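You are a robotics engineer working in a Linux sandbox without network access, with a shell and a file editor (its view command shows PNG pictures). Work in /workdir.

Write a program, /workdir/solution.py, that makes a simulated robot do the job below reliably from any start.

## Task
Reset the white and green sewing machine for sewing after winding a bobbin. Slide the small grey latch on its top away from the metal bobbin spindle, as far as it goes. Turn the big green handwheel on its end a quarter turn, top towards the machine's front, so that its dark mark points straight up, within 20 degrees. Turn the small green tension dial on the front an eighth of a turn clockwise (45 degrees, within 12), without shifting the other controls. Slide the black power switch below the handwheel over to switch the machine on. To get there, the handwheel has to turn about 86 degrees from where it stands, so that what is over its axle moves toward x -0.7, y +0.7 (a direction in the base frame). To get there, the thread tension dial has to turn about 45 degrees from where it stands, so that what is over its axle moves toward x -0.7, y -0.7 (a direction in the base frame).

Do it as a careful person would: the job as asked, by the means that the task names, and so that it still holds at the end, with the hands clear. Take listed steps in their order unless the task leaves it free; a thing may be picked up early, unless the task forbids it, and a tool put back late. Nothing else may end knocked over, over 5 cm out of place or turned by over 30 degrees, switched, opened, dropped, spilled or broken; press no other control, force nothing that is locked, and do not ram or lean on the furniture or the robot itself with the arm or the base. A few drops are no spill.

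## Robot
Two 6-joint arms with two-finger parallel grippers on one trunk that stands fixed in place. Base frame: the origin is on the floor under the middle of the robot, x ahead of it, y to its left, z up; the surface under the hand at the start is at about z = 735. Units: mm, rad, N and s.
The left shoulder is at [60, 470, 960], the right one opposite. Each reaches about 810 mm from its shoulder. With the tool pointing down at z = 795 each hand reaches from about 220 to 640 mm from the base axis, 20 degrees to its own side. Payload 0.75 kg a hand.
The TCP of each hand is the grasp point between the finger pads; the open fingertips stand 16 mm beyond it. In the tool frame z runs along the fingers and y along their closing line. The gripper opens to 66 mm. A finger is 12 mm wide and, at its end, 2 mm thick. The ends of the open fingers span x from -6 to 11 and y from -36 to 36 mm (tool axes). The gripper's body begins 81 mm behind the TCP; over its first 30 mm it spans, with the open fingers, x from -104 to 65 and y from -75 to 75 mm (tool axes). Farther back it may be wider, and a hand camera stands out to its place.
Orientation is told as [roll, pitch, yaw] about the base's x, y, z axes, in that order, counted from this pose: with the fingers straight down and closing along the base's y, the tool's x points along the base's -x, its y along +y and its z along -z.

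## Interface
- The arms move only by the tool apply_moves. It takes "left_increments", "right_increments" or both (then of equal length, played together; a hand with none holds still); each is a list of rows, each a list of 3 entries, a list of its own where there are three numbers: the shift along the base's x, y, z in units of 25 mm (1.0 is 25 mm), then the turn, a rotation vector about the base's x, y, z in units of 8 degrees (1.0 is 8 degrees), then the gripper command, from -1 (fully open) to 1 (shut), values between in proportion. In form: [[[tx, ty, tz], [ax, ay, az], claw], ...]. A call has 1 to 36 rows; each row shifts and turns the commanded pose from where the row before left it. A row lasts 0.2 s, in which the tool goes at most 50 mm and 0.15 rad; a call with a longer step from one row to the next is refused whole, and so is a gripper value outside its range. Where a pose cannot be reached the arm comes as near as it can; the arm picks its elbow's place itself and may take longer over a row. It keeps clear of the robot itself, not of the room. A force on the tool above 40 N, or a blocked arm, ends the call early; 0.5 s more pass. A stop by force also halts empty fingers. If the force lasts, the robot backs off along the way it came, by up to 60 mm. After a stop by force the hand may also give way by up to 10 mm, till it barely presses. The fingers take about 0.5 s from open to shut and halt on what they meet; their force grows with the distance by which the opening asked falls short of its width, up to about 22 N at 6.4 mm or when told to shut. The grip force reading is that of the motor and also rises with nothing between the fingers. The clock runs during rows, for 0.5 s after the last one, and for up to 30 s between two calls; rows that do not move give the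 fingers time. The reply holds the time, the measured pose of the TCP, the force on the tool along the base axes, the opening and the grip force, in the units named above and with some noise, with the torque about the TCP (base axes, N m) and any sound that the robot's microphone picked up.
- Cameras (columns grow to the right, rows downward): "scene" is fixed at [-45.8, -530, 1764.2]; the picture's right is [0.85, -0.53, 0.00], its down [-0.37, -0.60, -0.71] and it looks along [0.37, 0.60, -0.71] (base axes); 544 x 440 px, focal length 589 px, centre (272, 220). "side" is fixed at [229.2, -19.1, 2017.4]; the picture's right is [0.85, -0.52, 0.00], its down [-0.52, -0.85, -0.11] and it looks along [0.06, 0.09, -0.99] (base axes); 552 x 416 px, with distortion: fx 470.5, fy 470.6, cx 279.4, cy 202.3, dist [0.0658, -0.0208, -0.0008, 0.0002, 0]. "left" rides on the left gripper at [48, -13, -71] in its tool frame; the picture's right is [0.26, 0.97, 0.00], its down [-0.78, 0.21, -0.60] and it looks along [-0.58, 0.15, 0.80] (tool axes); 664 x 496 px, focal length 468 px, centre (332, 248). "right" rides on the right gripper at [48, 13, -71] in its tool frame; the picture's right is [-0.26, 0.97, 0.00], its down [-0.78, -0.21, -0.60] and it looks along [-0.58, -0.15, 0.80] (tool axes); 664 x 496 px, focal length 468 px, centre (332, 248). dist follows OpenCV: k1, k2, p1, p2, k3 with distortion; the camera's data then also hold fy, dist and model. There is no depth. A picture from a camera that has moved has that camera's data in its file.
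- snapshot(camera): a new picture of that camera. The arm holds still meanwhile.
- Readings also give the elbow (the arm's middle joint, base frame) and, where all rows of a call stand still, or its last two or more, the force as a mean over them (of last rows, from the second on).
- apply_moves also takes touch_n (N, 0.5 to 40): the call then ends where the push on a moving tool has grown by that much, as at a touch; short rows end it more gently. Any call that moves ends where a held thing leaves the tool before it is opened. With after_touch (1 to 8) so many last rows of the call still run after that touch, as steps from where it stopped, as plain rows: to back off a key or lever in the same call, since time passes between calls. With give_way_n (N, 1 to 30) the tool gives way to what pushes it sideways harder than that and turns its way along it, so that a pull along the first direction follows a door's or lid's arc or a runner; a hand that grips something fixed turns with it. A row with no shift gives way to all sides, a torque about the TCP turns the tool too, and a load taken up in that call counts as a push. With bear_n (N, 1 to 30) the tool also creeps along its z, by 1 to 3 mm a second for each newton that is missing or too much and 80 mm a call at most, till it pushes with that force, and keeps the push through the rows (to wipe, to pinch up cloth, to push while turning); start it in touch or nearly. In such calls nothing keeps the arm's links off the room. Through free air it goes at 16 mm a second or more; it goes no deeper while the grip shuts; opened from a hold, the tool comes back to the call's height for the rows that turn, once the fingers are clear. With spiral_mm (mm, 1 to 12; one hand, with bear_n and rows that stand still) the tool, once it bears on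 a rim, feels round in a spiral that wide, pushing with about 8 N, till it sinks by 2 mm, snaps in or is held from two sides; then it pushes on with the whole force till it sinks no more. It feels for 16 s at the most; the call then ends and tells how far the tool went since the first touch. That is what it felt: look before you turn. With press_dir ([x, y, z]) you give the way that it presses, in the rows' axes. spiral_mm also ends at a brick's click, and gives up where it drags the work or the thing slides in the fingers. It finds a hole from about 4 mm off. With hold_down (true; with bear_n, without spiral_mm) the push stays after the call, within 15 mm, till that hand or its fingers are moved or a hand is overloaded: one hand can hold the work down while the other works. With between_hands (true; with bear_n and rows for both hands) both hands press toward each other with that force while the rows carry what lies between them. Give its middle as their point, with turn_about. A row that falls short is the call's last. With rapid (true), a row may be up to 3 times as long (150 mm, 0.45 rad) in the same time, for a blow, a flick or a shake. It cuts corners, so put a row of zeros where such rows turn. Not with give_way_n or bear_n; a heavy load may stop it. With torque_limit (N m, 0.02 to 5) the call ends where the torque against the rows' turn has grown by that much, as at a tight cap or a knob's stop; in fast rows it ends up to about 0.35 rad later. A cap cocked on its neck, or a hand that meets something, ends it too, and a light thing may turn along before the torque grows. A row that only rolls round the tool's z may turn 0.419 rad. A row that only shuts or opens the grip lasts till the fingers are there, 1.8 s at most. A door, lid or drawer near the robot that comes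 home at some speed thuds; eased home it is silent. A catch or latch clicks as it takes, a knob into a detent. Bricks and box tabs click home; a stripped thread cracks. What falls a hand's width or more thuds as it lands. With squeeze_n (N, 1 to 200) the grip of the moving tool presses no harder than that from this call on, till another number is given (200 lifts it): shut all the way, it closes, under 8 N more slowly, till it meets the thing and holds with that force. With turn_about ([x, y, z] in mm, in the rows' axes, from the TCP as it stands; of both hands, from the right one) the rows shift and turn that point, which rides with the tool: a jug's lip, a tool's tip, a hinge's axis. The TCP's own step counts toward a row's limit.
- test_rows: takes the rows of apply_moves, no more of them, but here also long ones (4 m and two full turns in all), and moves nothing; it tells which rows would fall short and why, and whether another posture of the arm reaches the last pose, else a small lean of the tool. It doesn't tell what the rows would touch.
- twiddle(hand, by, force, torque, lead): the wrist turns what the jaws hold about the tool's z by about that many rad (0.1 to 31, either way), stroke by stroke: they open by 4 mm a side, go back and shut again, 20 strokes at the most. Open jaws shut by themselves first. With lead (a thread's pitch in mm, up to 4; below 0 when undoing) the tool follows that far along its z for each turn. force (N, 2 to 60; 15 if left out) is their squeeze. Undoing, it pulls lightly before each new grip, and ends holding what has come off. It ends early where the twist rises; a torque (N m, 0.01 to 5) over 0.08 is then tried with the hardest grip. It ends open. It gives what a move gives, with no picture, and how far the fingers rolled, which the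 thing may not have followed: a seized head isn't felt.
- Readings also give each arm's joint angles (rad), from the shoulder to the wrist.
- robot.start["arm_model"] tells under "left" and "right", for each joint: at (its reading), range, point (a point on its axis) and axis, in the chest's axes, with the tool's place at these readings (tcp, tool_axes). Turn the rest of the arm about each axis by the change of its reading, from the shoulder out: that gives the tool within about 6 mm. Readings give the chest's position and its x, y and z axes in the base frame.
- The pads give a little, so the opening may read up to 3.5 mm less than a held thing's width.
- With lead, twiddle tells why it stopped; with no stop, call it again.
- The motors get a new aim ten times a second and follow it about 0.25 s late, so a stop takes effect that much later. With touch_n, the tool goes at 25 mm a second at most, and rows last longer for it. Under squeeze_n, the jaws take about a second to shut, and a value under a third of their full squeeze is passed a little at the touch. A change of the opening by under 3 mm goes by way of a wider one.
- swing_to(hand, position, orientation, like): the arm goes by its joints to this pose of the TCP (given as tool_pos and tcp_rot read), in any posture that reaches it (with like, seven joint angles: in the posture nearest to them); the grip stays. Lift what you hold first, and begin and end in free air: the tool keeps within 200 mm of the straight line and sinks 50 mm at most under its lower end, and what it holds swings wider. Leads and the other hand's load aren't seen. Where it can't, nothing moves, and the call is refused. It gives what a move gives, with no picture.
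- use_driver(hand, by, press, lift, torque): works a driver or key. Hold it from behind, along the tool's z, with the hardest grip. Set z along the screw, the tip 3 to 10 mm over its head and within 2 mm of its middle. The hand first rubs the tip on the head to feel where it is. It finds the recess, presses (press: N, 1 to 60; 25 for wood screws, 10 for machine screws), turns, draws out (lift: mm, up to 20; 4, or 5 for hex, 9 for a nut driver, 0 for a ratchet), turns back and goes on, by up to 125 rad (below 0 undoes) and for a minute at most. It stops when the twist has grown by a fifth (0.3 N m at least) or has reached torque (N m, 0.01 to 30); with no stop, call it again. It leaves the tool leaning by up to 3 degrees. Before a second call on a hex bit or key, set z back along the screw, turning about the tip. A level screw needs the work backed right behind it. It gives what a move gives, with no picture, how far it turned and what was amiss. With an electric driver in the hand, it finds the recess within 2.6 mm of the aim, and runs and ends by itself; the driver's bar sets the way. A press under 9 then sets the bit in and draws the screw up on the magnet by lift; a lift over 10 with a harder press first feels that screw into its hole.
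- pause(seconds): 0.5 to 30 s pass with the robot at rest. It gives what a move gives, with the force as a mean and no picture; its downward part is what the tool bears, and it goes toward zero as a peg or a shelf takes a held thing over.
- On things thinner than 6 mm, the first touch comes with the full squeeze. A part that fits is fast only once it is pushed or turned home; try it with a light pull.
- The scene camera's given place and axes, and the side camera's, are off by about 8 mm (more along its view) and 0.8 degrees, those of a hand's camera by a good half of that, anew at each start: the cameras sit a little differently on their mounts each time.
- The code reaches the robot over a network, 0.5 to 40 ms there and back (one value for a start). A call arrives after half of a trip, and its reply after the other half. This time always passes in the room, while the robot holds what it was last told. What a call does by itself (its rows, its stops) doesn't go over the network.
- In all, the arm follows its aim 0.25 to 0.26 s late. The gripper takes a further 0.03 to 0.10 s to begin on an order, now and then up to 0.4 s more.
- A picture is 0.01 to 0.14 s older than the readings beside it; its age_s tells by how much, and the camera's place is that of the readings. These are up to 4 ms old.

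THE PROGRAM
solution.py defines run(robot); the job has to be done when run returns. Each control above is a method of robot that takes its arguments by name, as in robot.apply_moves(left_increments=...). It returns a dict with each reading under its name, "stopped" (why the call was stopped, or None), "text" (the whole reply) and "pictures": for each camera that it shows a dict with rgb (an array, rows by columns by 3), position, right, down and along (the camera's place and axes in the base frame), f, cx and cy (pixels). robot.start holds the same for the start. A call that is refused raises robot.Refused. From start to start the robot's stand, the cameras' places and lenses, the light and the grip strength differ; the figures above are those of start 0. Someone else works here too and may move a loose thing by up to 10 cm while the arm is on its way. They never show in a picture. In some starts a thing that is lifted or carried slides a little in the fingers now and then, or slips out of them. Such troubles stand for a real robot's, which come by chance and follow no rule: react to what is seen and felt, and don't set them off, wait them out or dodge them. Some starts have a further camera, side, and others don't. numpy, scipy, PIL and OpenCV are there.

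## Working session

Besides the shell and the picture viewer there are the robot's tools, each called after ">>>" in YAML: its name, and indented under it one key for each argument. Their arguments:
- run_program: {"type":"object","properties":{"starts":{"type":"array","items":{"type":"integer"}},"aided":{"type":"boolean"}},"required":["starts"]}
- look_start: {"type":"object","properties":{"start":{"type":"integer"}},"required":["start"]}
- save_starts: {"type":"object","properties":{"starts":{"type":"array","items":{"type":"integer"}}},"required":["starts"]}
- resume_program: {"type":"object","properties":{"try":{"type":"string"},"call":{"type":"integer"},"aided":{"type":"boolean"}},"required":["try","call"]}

Start 0 reads:
time: 0.0
left_tool_pos: [300.2, 469.9, 1158.4]
left_tcp_rot: [0.0, 0.005, 0.002]
left_wrist_force: [-0.5, 0.5, 1.2]
left_moment: [-0.02, 0.04, -0.01]
left_finger_gap: 66.2
left_grip_force: 0.1
left_joint angles: [0.0, -0.337, 0.0, 1.585, 0.0, 1.901, 0.002]
left_elbow: [17.5, 471.7, 1263.7]
right_tool_pos: [300.8, -470.1, 1158.6]
right_tcp_rot: [-0.002, 0.005, -0.004]
right_wrist_force: [-0.2, -0.1, 0.4]
right_moment: [0.02, 0.02, -0.03]
right_finger_gap: 65.8
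right_grip_force: 0.1
right_joint angles: [0.0, -0.335, 0.0, 1.583, -0.002, 1.901, 0.003]
right_elbow: [19.1, -470.2, 1262.4]
chest position: [0.1, -0.1, 959.9]
chest axes: [[1.0, 0.0, 0.0], [0.0, 1.0, 0.0], [0.0, 0.0, 1.0]]
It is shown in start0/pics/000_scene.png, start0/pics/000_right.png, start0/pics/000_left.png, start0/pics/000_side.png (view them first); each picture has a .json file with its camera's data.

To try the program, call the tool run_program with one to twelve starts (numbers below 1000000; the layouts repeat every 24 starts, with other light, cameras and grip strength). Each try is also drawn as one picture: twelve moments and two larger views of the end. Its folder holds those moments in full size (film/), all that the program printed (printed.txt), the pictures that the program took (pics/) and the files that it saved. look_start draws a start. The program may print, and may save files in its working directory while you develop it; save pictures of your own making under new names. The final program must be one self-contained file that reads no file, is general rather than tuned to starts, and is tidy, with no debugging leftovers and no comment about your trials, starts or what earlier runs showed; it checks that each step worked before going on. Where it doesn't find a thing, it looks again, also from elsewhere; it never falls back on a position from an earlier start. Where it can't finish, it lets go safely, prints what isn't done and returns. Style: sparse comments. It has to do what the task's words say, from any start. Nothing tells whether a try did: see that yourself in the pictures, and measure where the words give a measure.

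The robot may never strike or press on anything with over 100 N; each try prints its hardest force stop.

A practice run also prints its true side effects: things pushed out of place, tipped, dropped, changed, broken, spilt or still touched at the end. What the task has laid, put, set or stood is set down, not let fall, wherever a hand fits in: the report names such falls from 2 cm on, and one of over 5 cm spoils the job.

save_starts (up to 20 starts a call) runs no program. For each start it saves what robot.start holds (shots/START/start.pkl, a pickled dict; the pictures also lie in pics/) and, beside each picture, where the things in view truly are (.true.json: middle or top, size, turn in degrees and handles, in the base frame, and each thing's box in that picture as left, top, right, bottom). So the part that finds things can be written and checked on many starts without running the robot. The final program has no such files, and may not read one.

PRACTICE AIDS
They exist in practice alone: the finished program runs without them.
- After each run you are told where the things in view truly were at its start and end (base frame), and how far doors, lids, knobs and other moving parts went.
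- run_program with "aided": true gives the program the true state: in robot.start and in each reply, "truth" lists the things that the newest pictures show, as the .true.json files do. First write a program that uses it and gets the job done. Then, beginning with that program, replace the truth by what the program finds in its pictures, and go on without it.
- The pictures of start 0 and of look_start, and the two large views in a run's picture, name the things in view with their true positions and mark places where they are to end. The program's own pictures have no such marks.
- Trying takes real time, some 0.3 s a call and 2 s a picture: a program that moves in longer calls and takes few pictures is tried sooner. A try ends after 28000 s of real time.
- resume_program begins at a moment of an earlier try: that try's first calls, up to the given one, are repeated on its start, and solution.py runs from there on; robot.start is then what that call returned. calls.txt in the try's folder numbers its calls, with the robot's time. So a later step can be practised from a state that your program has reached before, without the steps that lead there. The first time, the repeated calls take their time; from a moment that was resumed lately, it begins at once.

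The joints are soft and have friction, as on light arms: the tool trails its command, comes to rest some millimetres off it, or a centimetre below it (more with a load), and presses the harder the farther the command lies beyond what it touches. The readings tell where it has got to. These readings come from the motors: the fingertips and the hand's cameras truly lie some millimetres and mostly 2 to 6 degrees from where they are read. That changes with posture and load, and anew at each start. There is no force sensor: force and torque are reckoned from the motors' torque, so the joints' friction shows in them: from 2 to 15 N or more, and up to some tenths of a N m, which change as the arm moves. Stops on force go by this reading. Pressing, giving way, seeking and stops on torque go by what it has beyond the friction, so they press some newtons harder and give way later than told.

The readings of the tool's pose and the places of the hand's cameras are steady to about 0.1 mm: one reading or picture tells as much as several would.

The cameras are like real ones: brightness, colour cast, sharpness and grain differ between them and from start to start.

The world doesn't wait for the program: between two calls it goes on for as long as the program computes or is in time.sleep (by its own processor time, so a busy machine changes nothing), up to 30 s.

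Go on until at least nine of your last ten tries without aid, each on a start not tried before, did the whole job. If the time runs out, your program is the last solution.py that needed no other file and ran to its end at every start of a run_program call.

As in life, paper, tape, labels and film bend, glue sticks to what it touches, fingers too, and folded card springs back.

```bash
cd /workdir; ls -laR . | head -50; cat start0/pics/*.json; nproc; python3 -c "import cv2, scipy, numpy; print(cv2.__version__, scipy.__version__, numpy.__version__)"
```

```text
.:
total 16
drwxr-xr-x  4 agent agent 4096 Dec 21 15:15 .
drwxr-xr-x 22 root  root  4096 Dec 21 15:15 ..
drwxr-xr-x  2 agent agent 4096 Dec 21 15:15 pics
drwxr-xr-x  3 agent agent 4096 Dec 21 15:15 start0

./pics:
total 8
drwxr-xr-x 2 agent agent 4096 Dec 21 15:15 .
drwxr-xr-x 4 agent agent 4096 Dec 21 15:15 ..

./start0:
total 12
drwxr-xr-x 3 agent agent 4096 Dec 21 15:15 .
drwxr-xr-x 4 agent agent 4096 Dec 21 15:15 ..
drwxr-xr-x 2 agent agent 4096 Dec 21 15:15 pics

./start0/pics:
total 1344
drwxr-xr-x 2 agent agent   4096 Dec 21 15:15 .
drwxr-xr-x 3 agent agent   4096 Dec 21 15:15 ..
-rw-r--r-- 1 agent agent    196 Jan  1  1970 000_left.json
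-rw-r--r-- 1 agent agent 389355 Jan  1  1970 000_left.png
-rw-r--r-- 1 agent agent    199 Jan  1  1970 000_right.json
-rw-r--r-- 1 agent agent 354831 Jan  1  1970 000_right.png
-rw-r--r-- 1 agent agent    197 Jan  1  1970 000_scene.json
-rw-r--r-- 1 agent agent 323333 Jan  1  1970 000_scene.png
-rw-r--r-- 1 agent agent    275 Jan  1  1970 000_side.json
-rw-r--r-- 1 agent agent 276828 Jan  1  1970 000_side.png
{"position": [253.0, 457.7, 1230.3], "right": [-0.2581, 0.9661, 0.0007], "down": [0.7783, 0.2076, 0.5927], "along": [0.5725, 0.1535, -0.8055], "f": 467.8, "cx": 332.0, "cy": 248.0, "age_s": 0.038}{"position": [253.5, -456.5, 1229.5], "right": [0.2593, 0.9658, -0.0029], "down": [0.7772, -0.2069, 0.5943], "along": [0.5733, -0.1564, -0.8042], "f": 467.8, "cx": 332.0, "cy": 248.0, "age_s": 0.039}{"position": [-45.8, -530.0, 1764.2], "right": [0.8487, -0.5289, 0.0], "down": [-0.3747, -0.6013, -0.7057], "along": [0.3733, 0.5989, -0.7085], "f": 589.1, "cx": 272.0, "cy": 220.0, "age_s": 0.088}{"position": [229.2, -19.1, 2017.4], "right": [0.8545, -0.5194, 0.0], "down": [-0.5164, -0.8497, -0.1066], "along": [0.0554, 0.0911, -0.9943], "f": 470.5, "cx": 279.4, "cy": 202.3, "fy": 470.6, "dist": [0.0658, -0.0208, -0.0008, 0.0002, 0], "model": "radial", "age_s": 0.043}2
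4.12.0 1.16.1 2.3.5
```

View /workdir/start0/pics/000_scene.png

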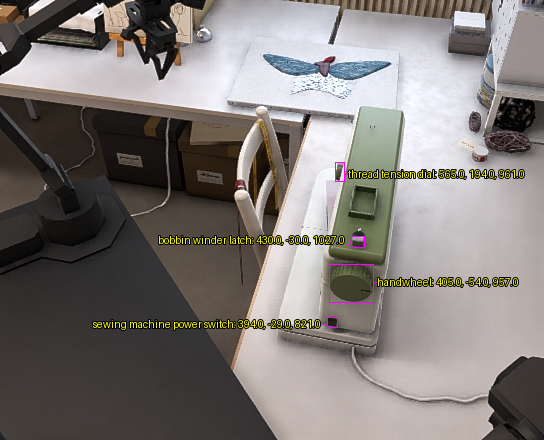

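View /workdir/start0/pics/000_right.png

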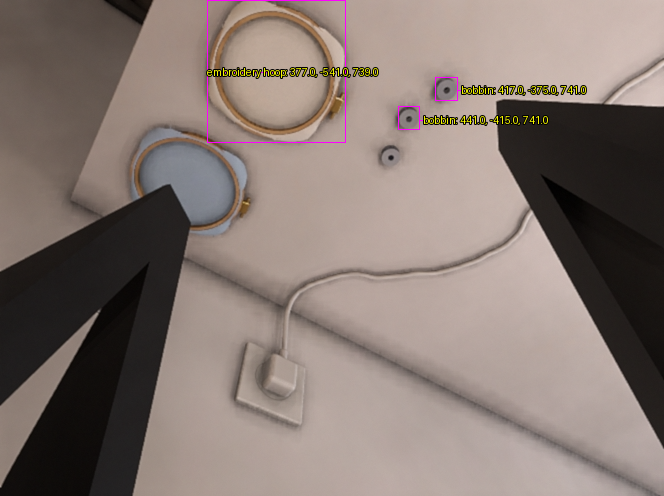

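View /workdir/start0/pics/000_left.png

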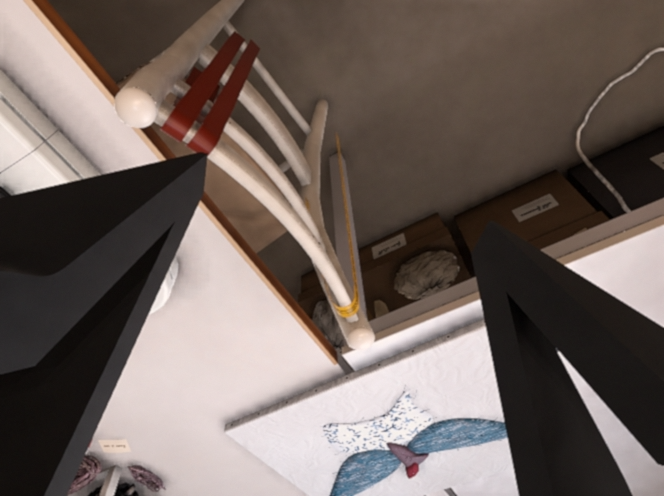

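View /workdir/start0/pics/000_side.png

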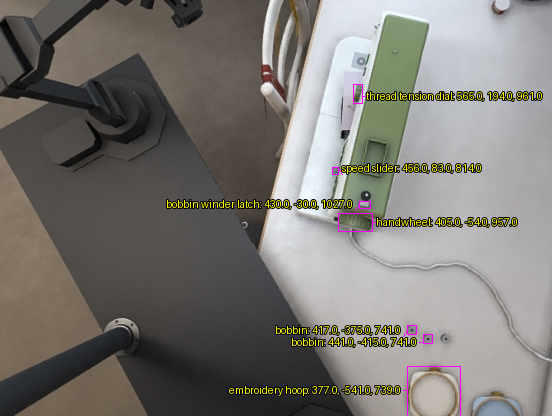

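>>> save_starts:
  starts: [0,1,2,3,4,5,6,7,8,9,10,11,12,13,14,15,16,17,18,19]

```text
shots/0: start.pkl, pics/000_scene.true.json, pics/000_right.true.json, pics/000_left.true.json, pics/000_side.true.json
shots/1: start.pkl, pics/000_scene.true.json, pics/000_right.true.json, pics/000_left.true.json, pics/000_side.true.json
shots/2: start.pkl, pics/000_scene.true.json, pics/000_right.true.json, pics/000_left.true.json, pics/000_side.true.json
shots/3: start.pkl, pics/000_scene.true.json, pics/000_right.true.json, pics/000_left.true.json, pics/000_side.true.json
shots/4: start.pkl, pics/000_scene.true.json, pics/000_right.true.json, pics/000_left.true.json, pics/000_side.true.json
shots/5: start.pkl, pics/000_scene.true.json, pics/000_right.true.json, pics/000_left.true.json, pics/000_side.true.json
shots/6: start.pkl, pics/000_scene.true.json, pics/000_right.true.json, pics/000_left.true.json, pics/000_side.true.json
shots/7: start.pkl, pics/000_scene.true.json, pics/000_right.true.json, pics/000_left.true.json, pics/000_side.true.json
shots/8: start.pkl, pics/000_scene.true.json, pics/000_right.true.json, pics/000_left.true.json, pics/000_side.true.json
shots/9: start.pkl, pics/000_scene.true.json, pics/000_right.true.json, pics/000_left.true.json, pics/000_side.true.json
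shots/10: start.pkl, pics/000_scene.true.json, pics/000_right.true.json, pics/000_left.true.json, pics/000_side.true.json
shots/11: start.pkl, pics/000_scene.true.json, pics/000_right.true.json, pics/000_left.true.json, pics/000_side.true.json
shots/12: start.pkl, pics/000_scene.true.json, pics/000_right.true.json, pics/000_left.true.json, pics/000_side.true.json
shots/13: start.pkl, pics/000_scene.true.json, pics/000_right.true.json, pics/000_left.true.json, pics/000_side.true.json
shots/14: start.pkl, pics/000_scene.true.json, pics/000_right.true.json, pics/000_left.true.json, pics/000_side.true.json
shots/15: start.pkl, pics/000_scene.true.json, pics/000_right.true.json, pics/000_left.true.json, pics/000_side.true.json
shots/16: start.pkl, pics/000_scene.true.json, pics/000_right.true.json, pics/000_left.true.json, pics/000_side.true.json
shots/17: start.pkl, pics/000_scene.true.json, pics/000_right.true.json, pics/000_left.true.json, pics/000_side.true.json
shots/18: start.pkl, pics/000_scene.true.json, pics/000_right.true.json, pics/000_left.true.json, pics/000_side.true.json
shots/19: start.pkl, pics/000_scene.true.json, pics/000_right.true.json, pics/000_left.true.json, pics/000_side.true.json
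```

>>> look_start:
  start: 1

```text
time: 0.0
left_tool_pos: [300.4, 470.5, 1157.8]
left_tcp_rot: [0.0, 0.007, -0.002]
left_wrist_force: [-0.8, 0.2, -0.1]
left_moment: [0.04, 0.03, -0.04]
left_finger_gap: 65.8
left_grip_force: 0.1
left_joint angles: [-0.002, -0.335, 0.0, 1.585, 0.0, 1.901, -0.005]
left_elbow: [15.2, 468.5, 1261.1]
right_tool_pos: [300.4, -470.1, 1158.4]
right_tcp_rot: [-0.002, 0.005, 0.002]
right_wrist_force: [-0.6, -0.1, -0.6]
right_moment: [-0.04, 0.03, 0.0]
right_finger_gap: 65.8
right_grip_force: 0.1
right_joint angles: [0.0, -0.337, 0.0, 1.585, -0.002, 1.901, -0.002]
right_elbow: [17.3, -471.0, 1264.7]
chest position: [0.2, 0.1, 960.0]
chest axes: [[1.0, 0.0, 0.0], [0.0, 1.0, 0.0], [0.0, 0.0, 1.0]]
pictures: runs/002_start1/pics/000_scene.png, runs/002_start1/pics/000_right.png, runs/002_start1/pics/000_left.png, runs/002_start1/pics/000_side.png
```

>>> save_starts:
  starts: [20,21,22,23,24,25,26,27,28,29,30,31,32,33,34,35,36,37,38,39]

```text
shots/20: start.pkl, pics/000_scene.true.json, pics/000_right.true.json, pics/000_left.true.json, pics/000_side.true.json
shots/21: start.pkl, pics/000_scene.true.json, pics/000_right.true.json, pics/000_left.true.json, pics/000_side.true.json
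shots/22: start.pkl, pics/000_scene.true.json, pics/000_right.true.json, pics/000_left.true.json, pics/000_side.true.json
shots/23: start.pkl, pics/000_scene.true.json, pics/000_right.true.json, pics/000_left.true.json, pics/000_side.true.json
shots/24: start.pkl, pics/000_scene.true.json, pics/000_right.true.json, pics/000_left.true.json, pics/000_side.true.json
shots/25: start.pkl, pics/000_scene.true.json, pics/000_right.true.json, pics/000_left.true.json, pics/000_side.true.json
shots/26: start.pkl, pics/000_scene.true.json, pics/000_right.true.json, pics/000_left.true.json, pics/000_side.true.json
shots/27: start.pkl, pics/000_scene.true.json, pics/000_right.true.json, pics/000_left.true.json, pics/000_side.true.json
shots/28: start.pkl, pics/000_scene.true.json, pics/000_right.true.json, pics/000_left.true.json, pics/000_side.true.json
shots/29: start.pkl, pics/000_scene.true.json, pics/000_right.true.json, pics/000_left.true.json, pics/000_side.true.json
shots/30: start.pkl, pics/000_scene.true.json, pics/000_right.true.json, pics/000_left.true.json, pics/000_side.true.json
shots/31: start.pkl, pics/000_scene.true.json, pics/000_right.true.json, pics/000_left.true.json, pics/000_side.true.json
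shots/32: start.pkl, pics/000_scene.true.json, pics/000_right.true.json, pics/000_left.true.json, pics/000_side.true.json
shots/33: start.pkl, pics/000_scene.true.json, pics/000_right.true.json, pics/000_left.true.json, pics/000_side.true.json
shots/34: start.pkl, pics/000_scene.true.json, pics/000_right.true.json, pics/000_left.true.json, pics/000_side.true.json
shots/35: start.pkl, pics/000_scene.true.json, pics/000_right.true.json, pics/000_left.true.json, pics/000_side.true.json
shots/36: start.pkl, pics/000_scene.true.json, pics/000_right.true.json, pics/000_left.true.json, pics/000_side.true.json
shots/37: start.pkl, pics/000_scene.true.json, pics/000_right.true.json, pics/000_left.true.json, pics/000_side.true.json
shots/38: start.pkl, pics/000_scene.true.json, pics/000_right.true.json, pics/000_left.true.json, pics/000_side.true.json
shots/39: start.pkl, pics/000_scene.true.json, pics/000_right.true.json, pics/000_left.true.json, pics/000_side.true.json
```

```bash
cd /workdir; ls shots/0 shots/0/pics; cat shots/0/pics/000_scene.true.json; echo; cat shots/0/pics/000_side.true.json; python3 -c "
import pickle, pprint
d=pickle.load(open('shots/0/start.pkl','rb'))
for k,v in d.items():
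    if k=='pictures':
        for c,p in v.items(): print(c,{a:(b if a!='rgb' else b.shape) for a,b in p.items()})
    else: print(k,':'); pprint.pprint(v,width=160)
"
```

```text
shots/0:
pics
start.pkl

shots/0/pics:
000_left.json
000_left.png
000_left.true.json
000_right.json
000_right.png
000_right.true.json
000_scene.json
000_scene.png
000_scene.true.json
000_side.json
000_side.png
000_side.true.json
{"time_s": 0.0, "things": [{"name": "bobbin winder latch", "centre": [430.0, -30.0, 1027.0], "handles": [[430.0, -30.0, 1031.0]], "moves": "slides", "axis": [0.71, 0.71, 0.0], "now": 7.0, "shut_open": [0.0, 7.0], "box": [351, 236, 364, 247]}, {"name": "handwheel", "centre": [405.0, -54.0, 957.0], "handles": [[404.0, -56.0, 957.0]], "moves": "turns", "axis": [-0.71, -0.71, 0.0], "pivot": [408.0, -52.0, 957.0], "now": 273.7, "shut_open": [0.0, 360.0], "box": [329, 264, 373, 302]}, {"name": "thread tension dial", "centre": [565.0, 194.0, 961.0], "handles": [[564.0, 195.0, 961.0]], "moves": "turns", "axis": [0.71, -0.71, 0.0], "pivot": [565.0, 194.0, 961.0], "now": -0.0, "shut_open": [-120.0, 120.0], "box": [335, 162, 344, 181]}, {"name": "sewing machine power switch", "centre": [394.0, -29.0, 821.0], "handles": [[390.0, -33.0, 821.0]], "moves": "slides", "axis": [0.0, 0.0, 1.0], "now": -0.0, "shut_open": [0.0, 10.0], "box": [327, 317, 337, 327]}, {"name": "speed slider", "centre": [456.0, 83.0, 814.0], "handles": [[455.0, 84.0, 814.0]], "moves": "slides", "axis": [-0.71, -0.71, 0.0], "now": 0.0, "shut_open": [0.0, 58.0]}, {"name": "embroidery hoop", "centre": [377.0, -541.0, 739.0], "size": [140.0, 132.0, 8.0], "yaw": 55.0, "tilt": 0, "foot_top_z": [735.0, 743.0]}, {"name": "bobbin", "centre": [441.0, -415.0, 741.0], "size": [21.0, 21.0, 12.0], "yaw": -45.0, "tilt": 0, "foot_top_z":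 [735.0, 746.0]}, {"name": "bobbin", "centre": [417.0, -375.0, 741.0], "size": [21.0, 21.0, 12.0], "yaw": -45.0, "tilt": 0, "foot_top_z": [735.0, 746.0]}]}
{"time_s": 0.0, "things": [{"name": "bobbin winder latch", "centre": [430.0, -30.0, 1027.0], "handles": [[430.0, -30.0, 1031.0]], "moves": "slides", "axis": [0.71, 0.71, 0.0], "now": 7.0, "shut_open": [0.0, 7.0], "box": [359, 201, 370, 208]}, {"name": "handwheel", "centre": [405.0, -54.0, 957.0], "handles": [[404.0, -56.0, 957.0]], "moves": "turns", "axis": [-0.71, -0.71, 0.0], "pivot": [408.0, -52.0, 957.0], "now": 273.7, "shut_open": [0.0, 360.0], "box": [338, 213, 372, 231]}, {"name": "thread tension dial", "centre": [565.0, 194.0, 961.0], "handles": [[564.0, 195.0, 961.0]], "moves": "turns", "axis": [0.71, -0.71, 0.0], "pivot": [565.0, 194.0, 961.0], "now": -0.0, "shut_open": [-120.0, 120.0], "box": [353, 84, 362, 103]}, {"name": "sewing machine power switch", "centre": [394.0, -29.0, 821.0], "handles": [[390.0, -33.0, 821.0]], "moves": "slides", "axis": [0.0, 0.0, 1.0], "now": -0.0, "shut_open": [0.0, 10.0]}, {"name": "speed slider", "centre": [456.0, 83.0, 814.0], "handles": [[455.0, 84.0, 814.0]], "moves": "slides", "axis": [-0.71, -0.71, 0.0], "now": 0.0, "shut_open": [0.0, 58.0], "box": [332, 167, 338, 174]}, {"name": "embroidery hoop", "centre": [377.0, -541.0, 739.0], "size": [140.0, 132.0, 8.0], "yaw": 55.0, "tilt": 0, "foot_top_z": [735.0, 743.0], "box": [407, 366, 460, 420]}, {"name": "bobbin", "centre": [441.0, -415.0, 741.0], "size": [21.0, 21.0, 12.0], "yaw": -45.0, "tilt": 0, "foot_top_z": [735.0, 746.0], "box": [423, 334, 432, 343]}, {"name": "bobbin", "centre": [417.0, -375.0, 741.0], "size": [21.0, 21.0, 12.0], "yaw": -45.0, "tilt": 0, "foot_top_z": [735.0, 746.0], "box": [407, 325, 416, 334]}]}stopped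 :
None
text :
('time: 0.0\n'
 'left_tool_pos: [300.2, 469.9, 1158.4]\n'
 'left_tcp_rot: [0.0, 0.005, 0.002]\n'
 'left_wrist_force: [-0.5, 0.5, 1.2]\n'
 'left_moment: [-0.02, 0.04, -0.01]\n'
 'left_finger_gap: 66.2\n'
 'left_grip_force: 0.1\n'
 'left_joint angles: [0.0, -0.337, 0.0, 1.585, 0.0, 1.901, 0.002]\n'
 'left_elbow: [17.5, 471.7, 1263.7]\n'
 'right_tool_pos: [300.8, -470.1, 1158.6]\n'
 'right_tcp_rot: [-0.002, 0.005, -0.004]\n'
 'right_wrist_force: [-0.2, -0.1, 0.4]\n'
 'right_moment: [0.02, 0.02, -0.03]\n'
 'right_finger_gap: 65.8\n'
 'right_grip_force: 0.1\n'
 'right_joint angles: [0.0, -0.335, 0.0, 1.583, -0.002, 1.901, 0.003]\n'
 'right_elbow: [19.1, -470.2, 1262.4]\n'
 'chest position: [0.1, -0.1, 959.9]\n'
 'chest axes: [[1.0, 0.0, 0.0], [0.0, 1.0, 0.0], [0.0, 0.0, 1.0]]')
time :
0.0
left_tool_pos :
[300.2, 469.9, 1158.4]
left_tcp_rot :
[0.0, 0.005, 0.002]
left_wrist_force :
[-0.5, 0.5, 1.2]
left_moment :
[-0.02, 0.04, -0.01]
left_finger_gap :
66.2
left_grip_force :
0.1
left_joint angles :
[0.0, -0.337, 0.0, 1.585, 0.0, 1.901, 0.002]
left_elbow :
[17.5, 471.7, 1263.7]
right_tool_pos :
[300.8, -470.1, 1158.6]
right_tcp_rot :
[-0.002, 0.005, -0.004]
right_wrist_force :
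[-0.2, -0.1, 0.4]
right_moment :
[0.02, 0.02, -0.03]
right_finger_gap :
65.8
right_grip_force :
0.1
right_joint angles :
[0.0, -0.335, 0.0, 1.583, -0.002, 1.901, 0.003]
right_elbow :
[19.1, -470.2, 1262.4]
chest position :
[0.1, -0.1, 959.9]
chest axes :
[[1.0, 0.0, 0.0], [0.0, 1.0, 0.0], [0.0, 0.0, 1.0]]
scene {'position': array([ -45.8, -530. , 1764.2]), 'right': array([ 0.8487, -0.5289,  0.    ]), 'down': array([-0.3747, -0.6013, -0.7057]), 'along': array([ 0.3733,  0.5989, -0.7085]), 'f': 589.1, 'cx': 272.0, 'cy': 220.0, 'age_s': 0.088, 'rgb': (440, 544, 3)}
right {'position': array([ 253.5, -456.5, 1229.5]), 'right': array([ 0.2593,  0.9658, -0.0029]), 'down': array([ 0.7772, -0.2069,  0.5943]), 'along': array([ 0.5733, -0.1564, -0.8042]), 'f': 467.8, 'cx': 332.0, 'cy': 248.0, 'age_s': 0.039, 'rgb': (496, 664, 3)}
left {'position': array([ 253. ,  457.7, 1230.3]), 'right': array([-2.581e-01,  9.661e-01,  7.000e-04]), 'down': array([0.7783, 0.2076, 0.5927]), 'along': array([ 0.5725,  0.1535, -0.8055]), 'f': 467.8, 'cx': 332.0, 'cy': 248.0, 'age_s': 0.038, 'rgb': (496, 664, 3)}
side {'position': array([ 229.2,  -19.1, 2017.4]), 'right': array([ 0.8545, -0.5194,  0.    ]), 'down': array([-0.5164, -0.8497, -0.1066]), 'along': array([ 0.0554,  0.0911, -0.9943]), 'f': 470.5, 'cx': 279.4, 'cy': 202.3, 'fy': 470.6, 'dist': array([ 0.0658, -0.0208, -0.0008,  0.0002,  0.    ]), 'model': 'radial', 'age_s': 0.043, 'rgb': (416, 552, 3)}
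arm_model :
{'left': {'at': [0.0007, -0.3365, 0.0, 1.58406, -0.00017, 1.90049, 0.00175],
          'axis': [[0.0, 0.0, -1.0],
                   [0.0007, 1.0, 0.0],
                   [0.0, 0.0, 0.0],
                   [0.0007, 1.0, 0.0],
                   [-0.9482, 0.0006, -0.3177],
                   [0.0006, 1.0, 0.0002],
                   [0.0065, -0.0002, 1.0]],
          'point': [[60.0, 470.0, -48.0],
                    [60.0, 470.0, 0.0],
                    [60.0, 470.0, 0.0],
                    [17.2, 470.0, 302.8],
                    [206.8, 469.9, 366.4],
                    [301.6, 469.8, 398.2],
                    [300.9, 469.9, 293.4]],
          'range': [[-3.05433, 3.05433], [-1.81514, 1.22173], [0.0, 0.0], [0.03491, 3.10669], [-3.05433, 3.05433], [-1.8326, 2.19911], [-3.05433, 3.05433]],
          'slides': [False, False, False, False, False, False, False],
          'tcp': [300.4, 469.9, 198.4],
          'tool_axes': [[-1.0, -0.002, 0.0057], [-0.002, 1.0, 0.0003], [-0.0057, 0.0002, -1.0]]},
 'right': {'at': [0.00052, -0.33598, 0.0, 1.58284, -0.00122, 1.89997, 0.00279],
           'axis': [[0.0, 0.0, 1.0],
                    [-0.0005, 1.0, 0.0],
                    [0.0, 0.0, 0.0],
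                    [-0.0005, 1.0, 0.0],
                    [0.948, 0.0005, 0.3182],
                    [-0.0001, 1.0, -0.0011],
                    [-0.0054, -0.0011, -1.0]],
           'point': [[60.0, -470.0, -48.1],
                     [60.0, -470.0, 0.0],
                     [60.0, -470.0, 0.0],
                     [17.3, -470.0, 302.9],
                     [206.9, -469.9, 366.5],
                     [301.7, -469.9, 398.3],
                     [301.2, -470.0, 293.6]],
           'range': [[-3.05433, 3.05433], [-1.81514, 1.22173], [0.0, 0.0], [0.03491, 3.10669], [-3.05433, 3.05433], [-1.8326, 2.19911], [-3.05433, 3.05433]],
           'slides': [False, False, False, False, False, False, False],
           'tcp': [300.7, -470.1, 198.6],
           'tool_axes': [[-1.0, 0.0035, 0.0046], [0.0035, 1.0, -0.0011], [-0.0046, -0.0011, -1.0]]}}
```

```bash
cd /workdir; cat > tab.py <<'E'
import json,glob,pickle,numpy as np,sys
for s in range(40):
    d=pickle.load(open(f'shots/{s}/start.pkl','rb'))
    T={}
    for f in glob.glob(f'shots/{s}/pics/*.true.json'):
        for t in json.load(open(f))['things']: T[t['name']]=t
    g=lambda n:T.get(n,{})
    l,h,di,p=g('bobbin winder latch'),g('handwheel'),g('thread tension dial'),g('sewing machine power switch')
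    print(s,'side' in d['pictures'],'L',l.get('centre'),l.get('axis'),l.get('now'),l.get('shut_open'),'H',h.get('centre'),h.get('now'),'D',di.get('centre'),di.get('now'),'P',p.get('centre'),p.get('axis'),p.get('now'),p.get('shut_open'),'cam',d['pictures']['scene']['position'], d['right_tool_pos'])
E
python3 tab.py
python3 - <<'E'
import cv2,numpy as np
for k in range(2):
    ims=[cv2.resize(cv2.imread(f'/workdir/shots/{s}/pics/000_scene.png'),(544,440)) for s in range(12*k,12*k+12)]
    cv2.imwrite(f'/workdir/pics/m{k}.png',np.vstack([np.hstack(ims[i*4:i*4+4]) for i in range(3)]))
E
```

```text
0 True L [430.0, -30.0, 1027.0] [0.71, 0.71, 0.0] 7.0 [0.0, 7.0] H [405.0, -54.0, 957.0] 273.7 D [565.0, 194.0, 961.0] -0.0 P [394.0, -29.0, 821.0] [0.0, 0.0, 1.0] -0.0 [0.0, 10.0] cam [ -45.8 -530.  1764.2] [300.8, -470.1, 1158.6]
1 True L [536.0, 6.0, 1027.0] [0.71, 0.71, 0.0] 7.0 [0.0, 7.0] H [512.0, -19.0, 957.0] 273.7 D [671.0, 230.0, 961.0] -0.0 P [500.0, 6.0, 821.0] [0.0, 0.0, 1.0] -0.0 [0.0, 10.0] cam [-155.9 -613.7 2116.2] [300.4, -470.1, 1158.4]
2 True L [501.0, -30.0, 1027.0] [0.71, 0.71, 0.0] 7.0 [0.0, 7.0] H [476.0, -54.0, 957.0] 273.7 D [636.0, 194.0, 961.0] -0.0 P [465.0, -29.0, 821.0] [0.0, 0.0, 1.0] -0.0 [0.0, 10.0] cam [-110.4 -619.9 1626.9] [300.6, -470.2, 1158.6]
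3 True L [430.0, -30.0, 1027.0] [0.71, 0.71, 0.0] 7.0 [0.0, 7.0] H [405.0, -54.0, 957.0] 273.7 D [565.0, 194.0, 961.0] -0.0 P [394.0, -29.0, 821.0] [0.0, 0.0, 1.0] -0.0 [0.0, 10.0] cam [-172.3 -516.1 1692.1] [300.3, -469.9, 1158.3]
4 True L [536.0, 6.0, 1027.0] [0.71, 0.71, 0.0] 7.0 [0.0, 7.0] H [512.0, -19.0, 957.0] 273.7 D [671.0, 230.0, 961.0] -0.0 P [500.0, 6.0, 821.0] [0.0, 0.0, 1.0] -0.0 [0.0, 10.0] cam [-234.9 -715.6 1998.2] [300.5, -470.6, 1158.1]
5 True L [501.0, -30.0, 1027.0] [0.71, 0.71, 0.0] 7.0 [0.0, 7.0] H [476.0, -54.0, 957.0] 273.7 D [636.0, 194.0, 961.0] -0.0 P [465.0, -29.0, 821.0] [0.0, 0.0, 1.0] -0.0 [0.0, 10.0] cam [ -34.1 -598.9 1704.8] [300.5, -470.2, 1158.6]
6 True L [430.0, -30.0, 1027.0] [0.71, 0.71, 0.0] 7.0 [0.0, 7.0] H [405.0, -54.0, 957.0] 273.7 D [565.0, 194.0, 961.0] -0.0 P [394.0, -29.0, 821.0] [0.0, 0.0, 1.0] -0.0 [0.0, 10.0] cam [ -83.2 -525.5 1745.4] [300.8, -470.2, 1158.1]
7 True L [536.0, 6.0, 1027.0] [0.71, 0.71, 0.0] 7.0 [0.0, 7.0] H [512.0, -19.0, 957.0] 273.7 D [671.0, 230.0, 961.0] -0.0 P [500.0, 6.0, 821.0] [0.0, 0.0, 1.0] -0.0 [0.0, 10.0] cam [-219.9  566.1 1658.5] [300.7, -470.5, 1158.4]
8 True L [501.0, -30.0, 1027.0] [0.71, 0.71, 0.0] 7.0 [0.0, 7.0] H [476.0, -54.0, 957.0] 273.7 D [636.0, 194.0, 961.0] -0.0 P [465.0, -29.0, 821.0] [0.0, 0.0, 1.0] -0.0 [0.0, 10.0] cam [-156.2 -467.8 1745.9] [300.2, -469.8, 1158.7]
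9 True L [430.0, -30.0, 1027.0] [0.71, 0.71, 0.0] 7.0 [0.0, 7.0] H [405.0, -54.0, 957.0] 273.7 D [565.0, 194.0, 961.0] -0.0 P [394.0, -29.0, 821.0] [0.0, 0.0, 1.0] -0.0 [0.0, 10.0] cam [ -91.7 -559.1 1712.2] [300.5, -469.3, 1158.4]
10 True L [536.0, 6.0, 1027.0] [0.71, 0.71, 0.0] 7.0 [0.0, 7.0] H [512.0, -19.0, 957.0] 273.7 D [671.0, 230.0, 961.0] -0.0 P [500.0, 6.0, 821.0] [0.0, 0.0, 1.0] -0.0 [0.0, 10.0] cam [-253.9 -681.9 2018. ] [300.4, -470.1, 1158.0]
11 True L [430.0, -30.0, 1027.0] [0.71, 0.71, 0.0] 7.0 [0.0, 7.0] H [405.0, -54.0, 957.0] 273.7 D [565.0, 194.0, 961.0] -0.0 P [394.0, -29.0, 821.0] [0.0, 0.0, 1.0] -0.0 [0.0, 10.0] cam [-306.4  697.4 1966.4] [300.3, -469.9, 1158.8]
12 True L [430.0, -30.0, 1027.0] [0.71, 0.71, 0.0] 7.0 [0.0, 7.0] H [405.0, -54.0, 957.0] 273.7 D [565.0, 194.0, 961.0] -0.0 P [394.0, -29.0, 821.0] [0.0, 0.0, 1.0] -0.0 [0.0, 10.0] cam [-194.5  504.1 1680.7] [300.5, -469.9, 1158.5]
13 True L [536.0, 6.0, 1027.0] [0.71, 0.71, 0.0] 7.0 [0.0, 7.0] H [512.0, -19.0, 957.0] 273.7 D [671.0, 230.0, 961.0] -0.0 P [500.0, 6.0, 821.0] [0.0, 0.0, 1.0] -0.0 [0.0, 10.0] cam [-169.4 -580.8 1623.4] [300.6, -470.0, 1158.4]
14 True L [501.0, -30.0, 1027.0] [0.71, 0.71, 0.0] 7.0 [0.0, 7.0] H [476.0, -54.0, 957.0] 273.7 D [636.0, 194.0, 961.0] -0.0 P [465.0, -29.0, 821.0] [0.0, 0.0, 1.0] -0.0 [0.0, 10.0] cam [-119.6 -626.  1620.3] [300.7, -469.7, 1158.0]
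15 True L [430.0, -30.0, 1027.0] [0.71, 0.71, 0.0] 7.0 [0.0, 7.0] H [405.0, -54.0, 957.0] 273.7 D [565.0, 194.0, 961.0] -0.0 P [394.0, -29.0, 821.0] [0.0, 0.0, 1.0] -0.0 [0.0, 10.0] cam [-210.   534.4 1640.4] [300.8, -470.5, 1158.3]
16 True L [536.0, 6.0, 1027.0] [0.71, 0.71, 0.0] 7.0 [0.0, 7.0] H [512.0, -19.0, 957.0] 273.7 D [671.0, 230.0, 961.0] -0.0 P [500.0, 6.0, 821.0] [0.0, 0.0, 1.0] -0.0 [0.0, 10.0] cam [-120.6 -601.1 1644. ] [300.5, -469.7, 1158.7]
17 True L [501.0, -30.0, 1027.0] [0.71, 0.71, 0.0] 7.0 [0.0, 7.0] H [476.0, -54.0, 957.0] 273.7 D [636.0, 194.0, 961.0] -0.0 P [465.0, -29.0, 821.0] [0.0, 0.0, 1.0] -0.0 [0.0, 10.0] cam [  29.4 -563.1 1772. ] [300.7, -470.3, 1158.4]
18 True L [501.0, -30.0, 1027.0] [0.71, 0.71, 0.0] 7.0 [0.0, 7.0] H [476.0, -54.0, 957.0] 273.7 D [636.0, 194.0, 961.0] -0.0 P [465.0, -29.0, 821.0] [0.0, 0.0, 1.0] -0.0 [0.0, 10.0] cam [  14.9 -430.4 1863.5] [300.4, -470.6, 1158.4]
19 True L [501.0, -30.0, 1027.0] [0.71, 0.71, 0.0] 7.0 [0.0, 7.0] H [476.0, -54.0, 957.0] 273.7 D [636.0, 194.0, 961.0] -0.0 P [465.0, -29.0, 821.0] [0.0, 0.0, 1.0] -0.0 [0.0, 10.0] cam [-199.3 -579.8 1594.8] [300.5, -470.3, 1158.5]
20 True L [501.0, -30.0, 1027.0] [0.71, 0.71, 0.0] 7.0 [0.0, 7.0] H [476.0, -54.0, 957.0] 273.7 D [636.0, 194.0, 961.0] -0.0 P [465.0, -29.0, 821.0] [0.0, 0.0, 1.0] -0.0 [0.0, 10.0] cam [-299.9 -780.3 1894.6] [300.4, -470.6, 1158.4]
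21 True L [501.0, -30.0, 1027.0] [0.71, 0.71, 0.0] 7.0 [0.0, 7.0] H [476.0, -54.0, 957.0] 273.7 D [636.0, 194.0, 961.0] -0.0 P [465.0, -29.0, 821.0] [0.0, 0.0, 1.0] -0.0 [0.0, 10.0] cam [-346.4 -768.2 1869.3] [300.7, -469.8, 1158.2]
22 True L [501.0, -30.0, 1027.0] [0.71, 0.71, 0.0] 7.0 [0.0, 7.0] H [476.0, -54.0, 957.0] 273.7 D [636.0, 194.0, 961.0] -0.0 P [465.0, -29.0, 821.0] [0.0, 0.0, 1.0] -0.0 [0.0, 10.0] cam [   4.6 -604.  1723.9] [300.4, -470.1, 1158.1]
23 True L [501.0, -30.0, 1027.0] [0.71, 0.71, 0.0] 7.0 [0.0, 7.0] H [476.0, -54.0, 957.0] 273.7 D [636.0, 194.0, 961.0] -0.0 P [465.0, -29.0, 821.0] [0.0, 0.0, 1.0] -0.0 [0.0, 10.0] cam [ -64.  -456.6 1811.8] [300.6, -469.7, 1158.5]
24 True L [430.0, -30.0, 1027.0] [0.71, 0.71, 0.0] 7.0 [0.0, 7.0] H [405.0, -54.0, 957.0] 273.7 D [565.0, 194.0, 961.0] -0.0 P [394.0, -29.0, 821.0] [0.0, 0.0, 1.0] -0.0 [0.0, 10.0] cam [ -84.2 -653.7 1614.2] [300.6, -470.2, 1158.5]
25 True L [536.0, 6.0, 1027.0] [0.71, 0.71, 0.0] 7.0 [0.0, 7.0] H [512.0, -19.0, 957.0] 273.7 D [671.0, 230.0, 961.0] -0.0 P [500.0, 6.0, 821.0] [0.0, 0.0, 1.0] -0.0 [0.0, 10.0] cam [ -94.9 -529.7 1733.2] [300.4, -470.3, 1158.4]
26 True L [501.0, -30.0, 1027.0] [0.71, 0.71, 0.0] 7.0 [0.0, 7.0] H [476.0, -54.0, 957.0] 273.7 D [636.0, 194.0, 961.0] -0.0 P [465.0, -29.0, 821.0] [0.0, 0.0, 1.0] -0.0 [0.0, 10.0] cam [-171.9 -781.4 1974.8] [300.6, -470.3, 1158.7]
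27 True L [430.0, -30.0, 1027.0] [0.71, 0.71, 0.0] 7.0 [0.0, 7.0] H [405.0, -54.0, 957.0] 273.7 D [565.0, 194.0, 961.0] -0.0 P [394.0, -29.0, 821.0] [0.0, 0.0, 1.0] -0.0 [0.0, 10.0] cam [-307.4  652.  1997.9] [300.1, -470.1, 1158.4]
28 True L [536.0, 6.0, 1027.0] [0.71, 0.71, 0.0] 7.0 [0.0, 7.0] H [512.0, -19.0, 957.0] 273.7 D [671.0, 230.0, 961.0] -0.0 P [500.0, 6.0, 821.0] [0.0, 0.0, 1.0] -0.0 [0.0, 10.0] cam [-306.6 -694.4 1966.6] [300.5, -470.8, 1158.2]
29 True L [501.0, -30.0, 1027.0] [0.71, 0.71, 0.0] 7.0 [0.0, 7.0] H [476.0, -54.0, 957.0] 273.7 D [636.0, 194.0, 961.0] -0.0 P [465.0, -29.0, 821.0] [0.0, 0.0, 1.0] -0.0 [0.0, 10.0] cam [-247.7 -739.3 1967.7] [300.5, -470.2, 1158.6]
30 True L [430.0, -30.0, 1027.0] [0.71, 0.71, 0.0] 7.0 [0.0, 7.0] H [405.0, -54.0, 957.0] 273.7 D [565.0, 194.0, 961.0] -0.0 P [394.0, -29.0, 821.0] [0.0, 0.0, 1.0] -0.0 [0.0, 10.0] cam [ -23.7  453.3 1831.1] [300.8, -470.0, 1158.2]
31 True L [536.0, 6.0, 1027.0] [0.71, 0.71, 0.0] 7.0 [0.0, 7.0] H [512.0, -19.0, 957.0] 273.7 D [671.0, 230.0, 961.0] -0.0 P [500.0, 6.0, 821.0] [0.0, 0.0, 1.0] -0.0 [0.0, 10.0] cam [ -59.3 -628.5 1657.9] [300.8, -470.5, 1158.5]
32 True L [501.0, -30.0, 1027.0] [0.71, 0.71, 0.0] 7.0 [0.0, 7.0] H [476.0, -54.0, 957.0] 273.7 D [636.0, 194.0, 961.0] -0.0 P [465.0, -29.0, 821.0] [0.0, 0.0, 1.0] -0.0 [0.0, 10.0] cam [  55.1 -453.6 1866.3] [300.3, -469.5, 1158.6]
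33 True L [430.0, -30.0, 1027.0] [0.71, 0.71, 0.0] 7.0 [0.0, 7.0] H [405.0, -54.0, 957.0] 273.7 D [565.0, 194.0, 961.0] -0.0 P [394.0, -29.0, 821.0] [0.0, 0.0, 1.0] -0.0 [0.0, 10.0] cam [-194.   562.9 1626.2] [300.5, -469.5, 1158.4]
34 True L [536.0, 6.0, 1027.0] [0.71, 0.71, 0.0] 7.0 [0.0, 7.0] H [512.0, -19.0, 957.0] 273.7 D [671.0, 230.0, 961.0] -0.0 P [500.0, 6.0, 821.0] [0.0, 0.0, 1.0] -0.0 [0.0, 10.0] cam [ -24.6 -552.8 1761.8] [300.6, -469.9, 1157.8]
35 True L [430.0, -30.0, 1027.0] [0.71, 0.71, 0.0] 7.0 [0.0, 7.0] H [405.0, -54.0, 957.0] 273.7 D [565.0, 194.0, 961.0] -0.0 P [394.0, -29.0, 821.0] [0.0, 0.0, 1.0] -0.0 [0.0, 10.0] cam [-101.1  409.5 1816.6] [300.3, -469.7, 1158.8]
36 True L [430.0, -30.0, 1027.0] [0.71, 0.71, 0.0] 7.0 [0.0, 7.0] H [405.0, -54.0, 957.0] 273.7 D [565.0, 194.0, 961.0] -0.0 P [394.0, -29.0, 821.0] [0.0, 0.0, 1.0] -0.0 [0.0, 10.0] cam [-187.6 -781.9 1971. ] [300.1, -470.0, 1158.4]
37 True L [536.0, 6.0, 1027.0] [0.71, 0.71, 0.0] 7.0 [0.0, 7.0] H [512.0, -19.0, 957.0] 273.7 D [671.0, 230.0, 961.0] -0.0 P [500.0, 6.0, 821.0] [0.0, 0.0, 1.0] -0.0 [0.0, 10.0] cam [-123.8 -645.6 1583.2] [300.5, -469.9, 1158.5]
38 True L [501.0, -30.0, 1027.0] [0.71, 0.71, 0.0] 7.0 [0.0, 7.0] H [476.0, -54.0, 957.0] 273.7 D [636.0, 194.0, 961.0] -0.0 P [465.0, -29.0, 821.0] [0.0, 0.0, 1.0] -0.0 [0.0, 10.0] cam [ -91.6 -487.3 1774. ] [300.7, -469.6, 1158.0]
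39 True L [430.0, -30.0, 1027.0] [0.71, 0.71, 0.0] 7.0 [0.0, 7.0] H [405.0, -54.0, 957.0] 273.7 D [565.0, 194.0, 961.0] -0.0 P [394.0, -29.0, 821.0] [0.0, 0.0, 1.0] -0.0 [0.0, 10.0] cam [ -84.7 -451.3 1797.6] [300.9, -470.3, 1158.3]
```

View /workdir/pics/m0.png

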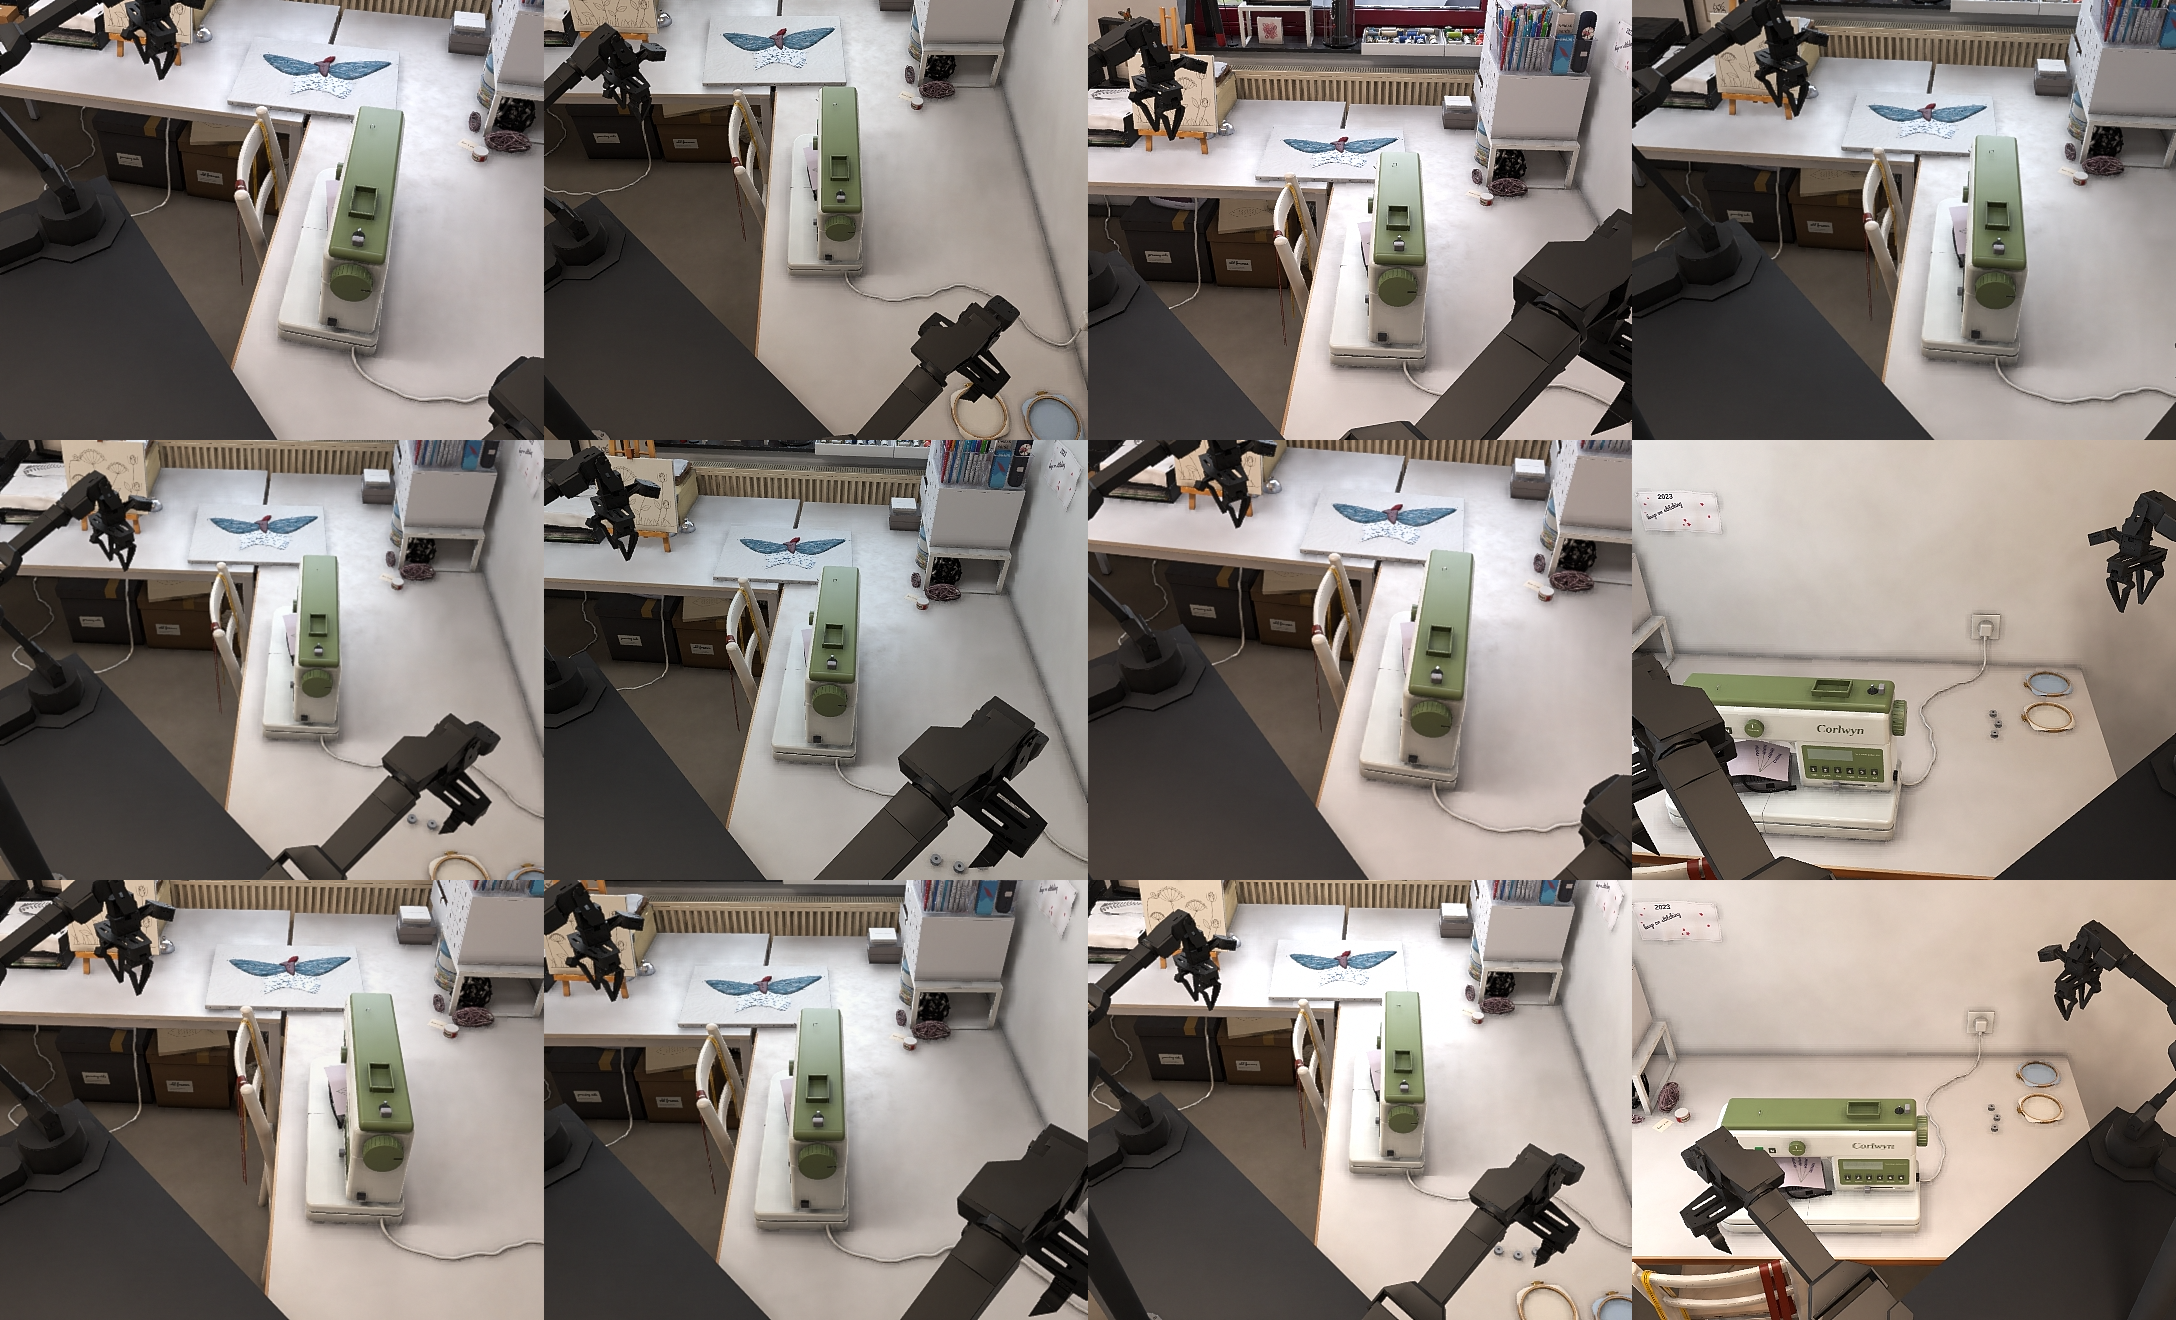

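```bash
cd /workdir; python3 - <<'E'
import cv2,numpy as np
def z(s,c,x0,y0,x1,y1,k): 
    return cv2.resize(cv2.imread(f'shots/{s}/pics/000_{c}.png')[y0:y1,x0:x1],None,fx=k,fy=k,interpolation=cv2.INTER_CUBIC)
cv2.imwrite('pics/z1.png',z(7,'scene',20,210,300,410,5))
cv2.imwrite('pics/z2.png',z(8,'scene',290,100,440,370,5))
ims=[cv2.resize(cv2.imread(f'/workdir/shots/{s}/pics/000_side.png'),(544,416)) for s in range(12)]
cv2.imwrite(f'/workdir/pics/m1.png',np.vstack([np.hstack(ims[i*4:i*4+4]) for i in range(3)]))
E
```

```text
(no output)
```

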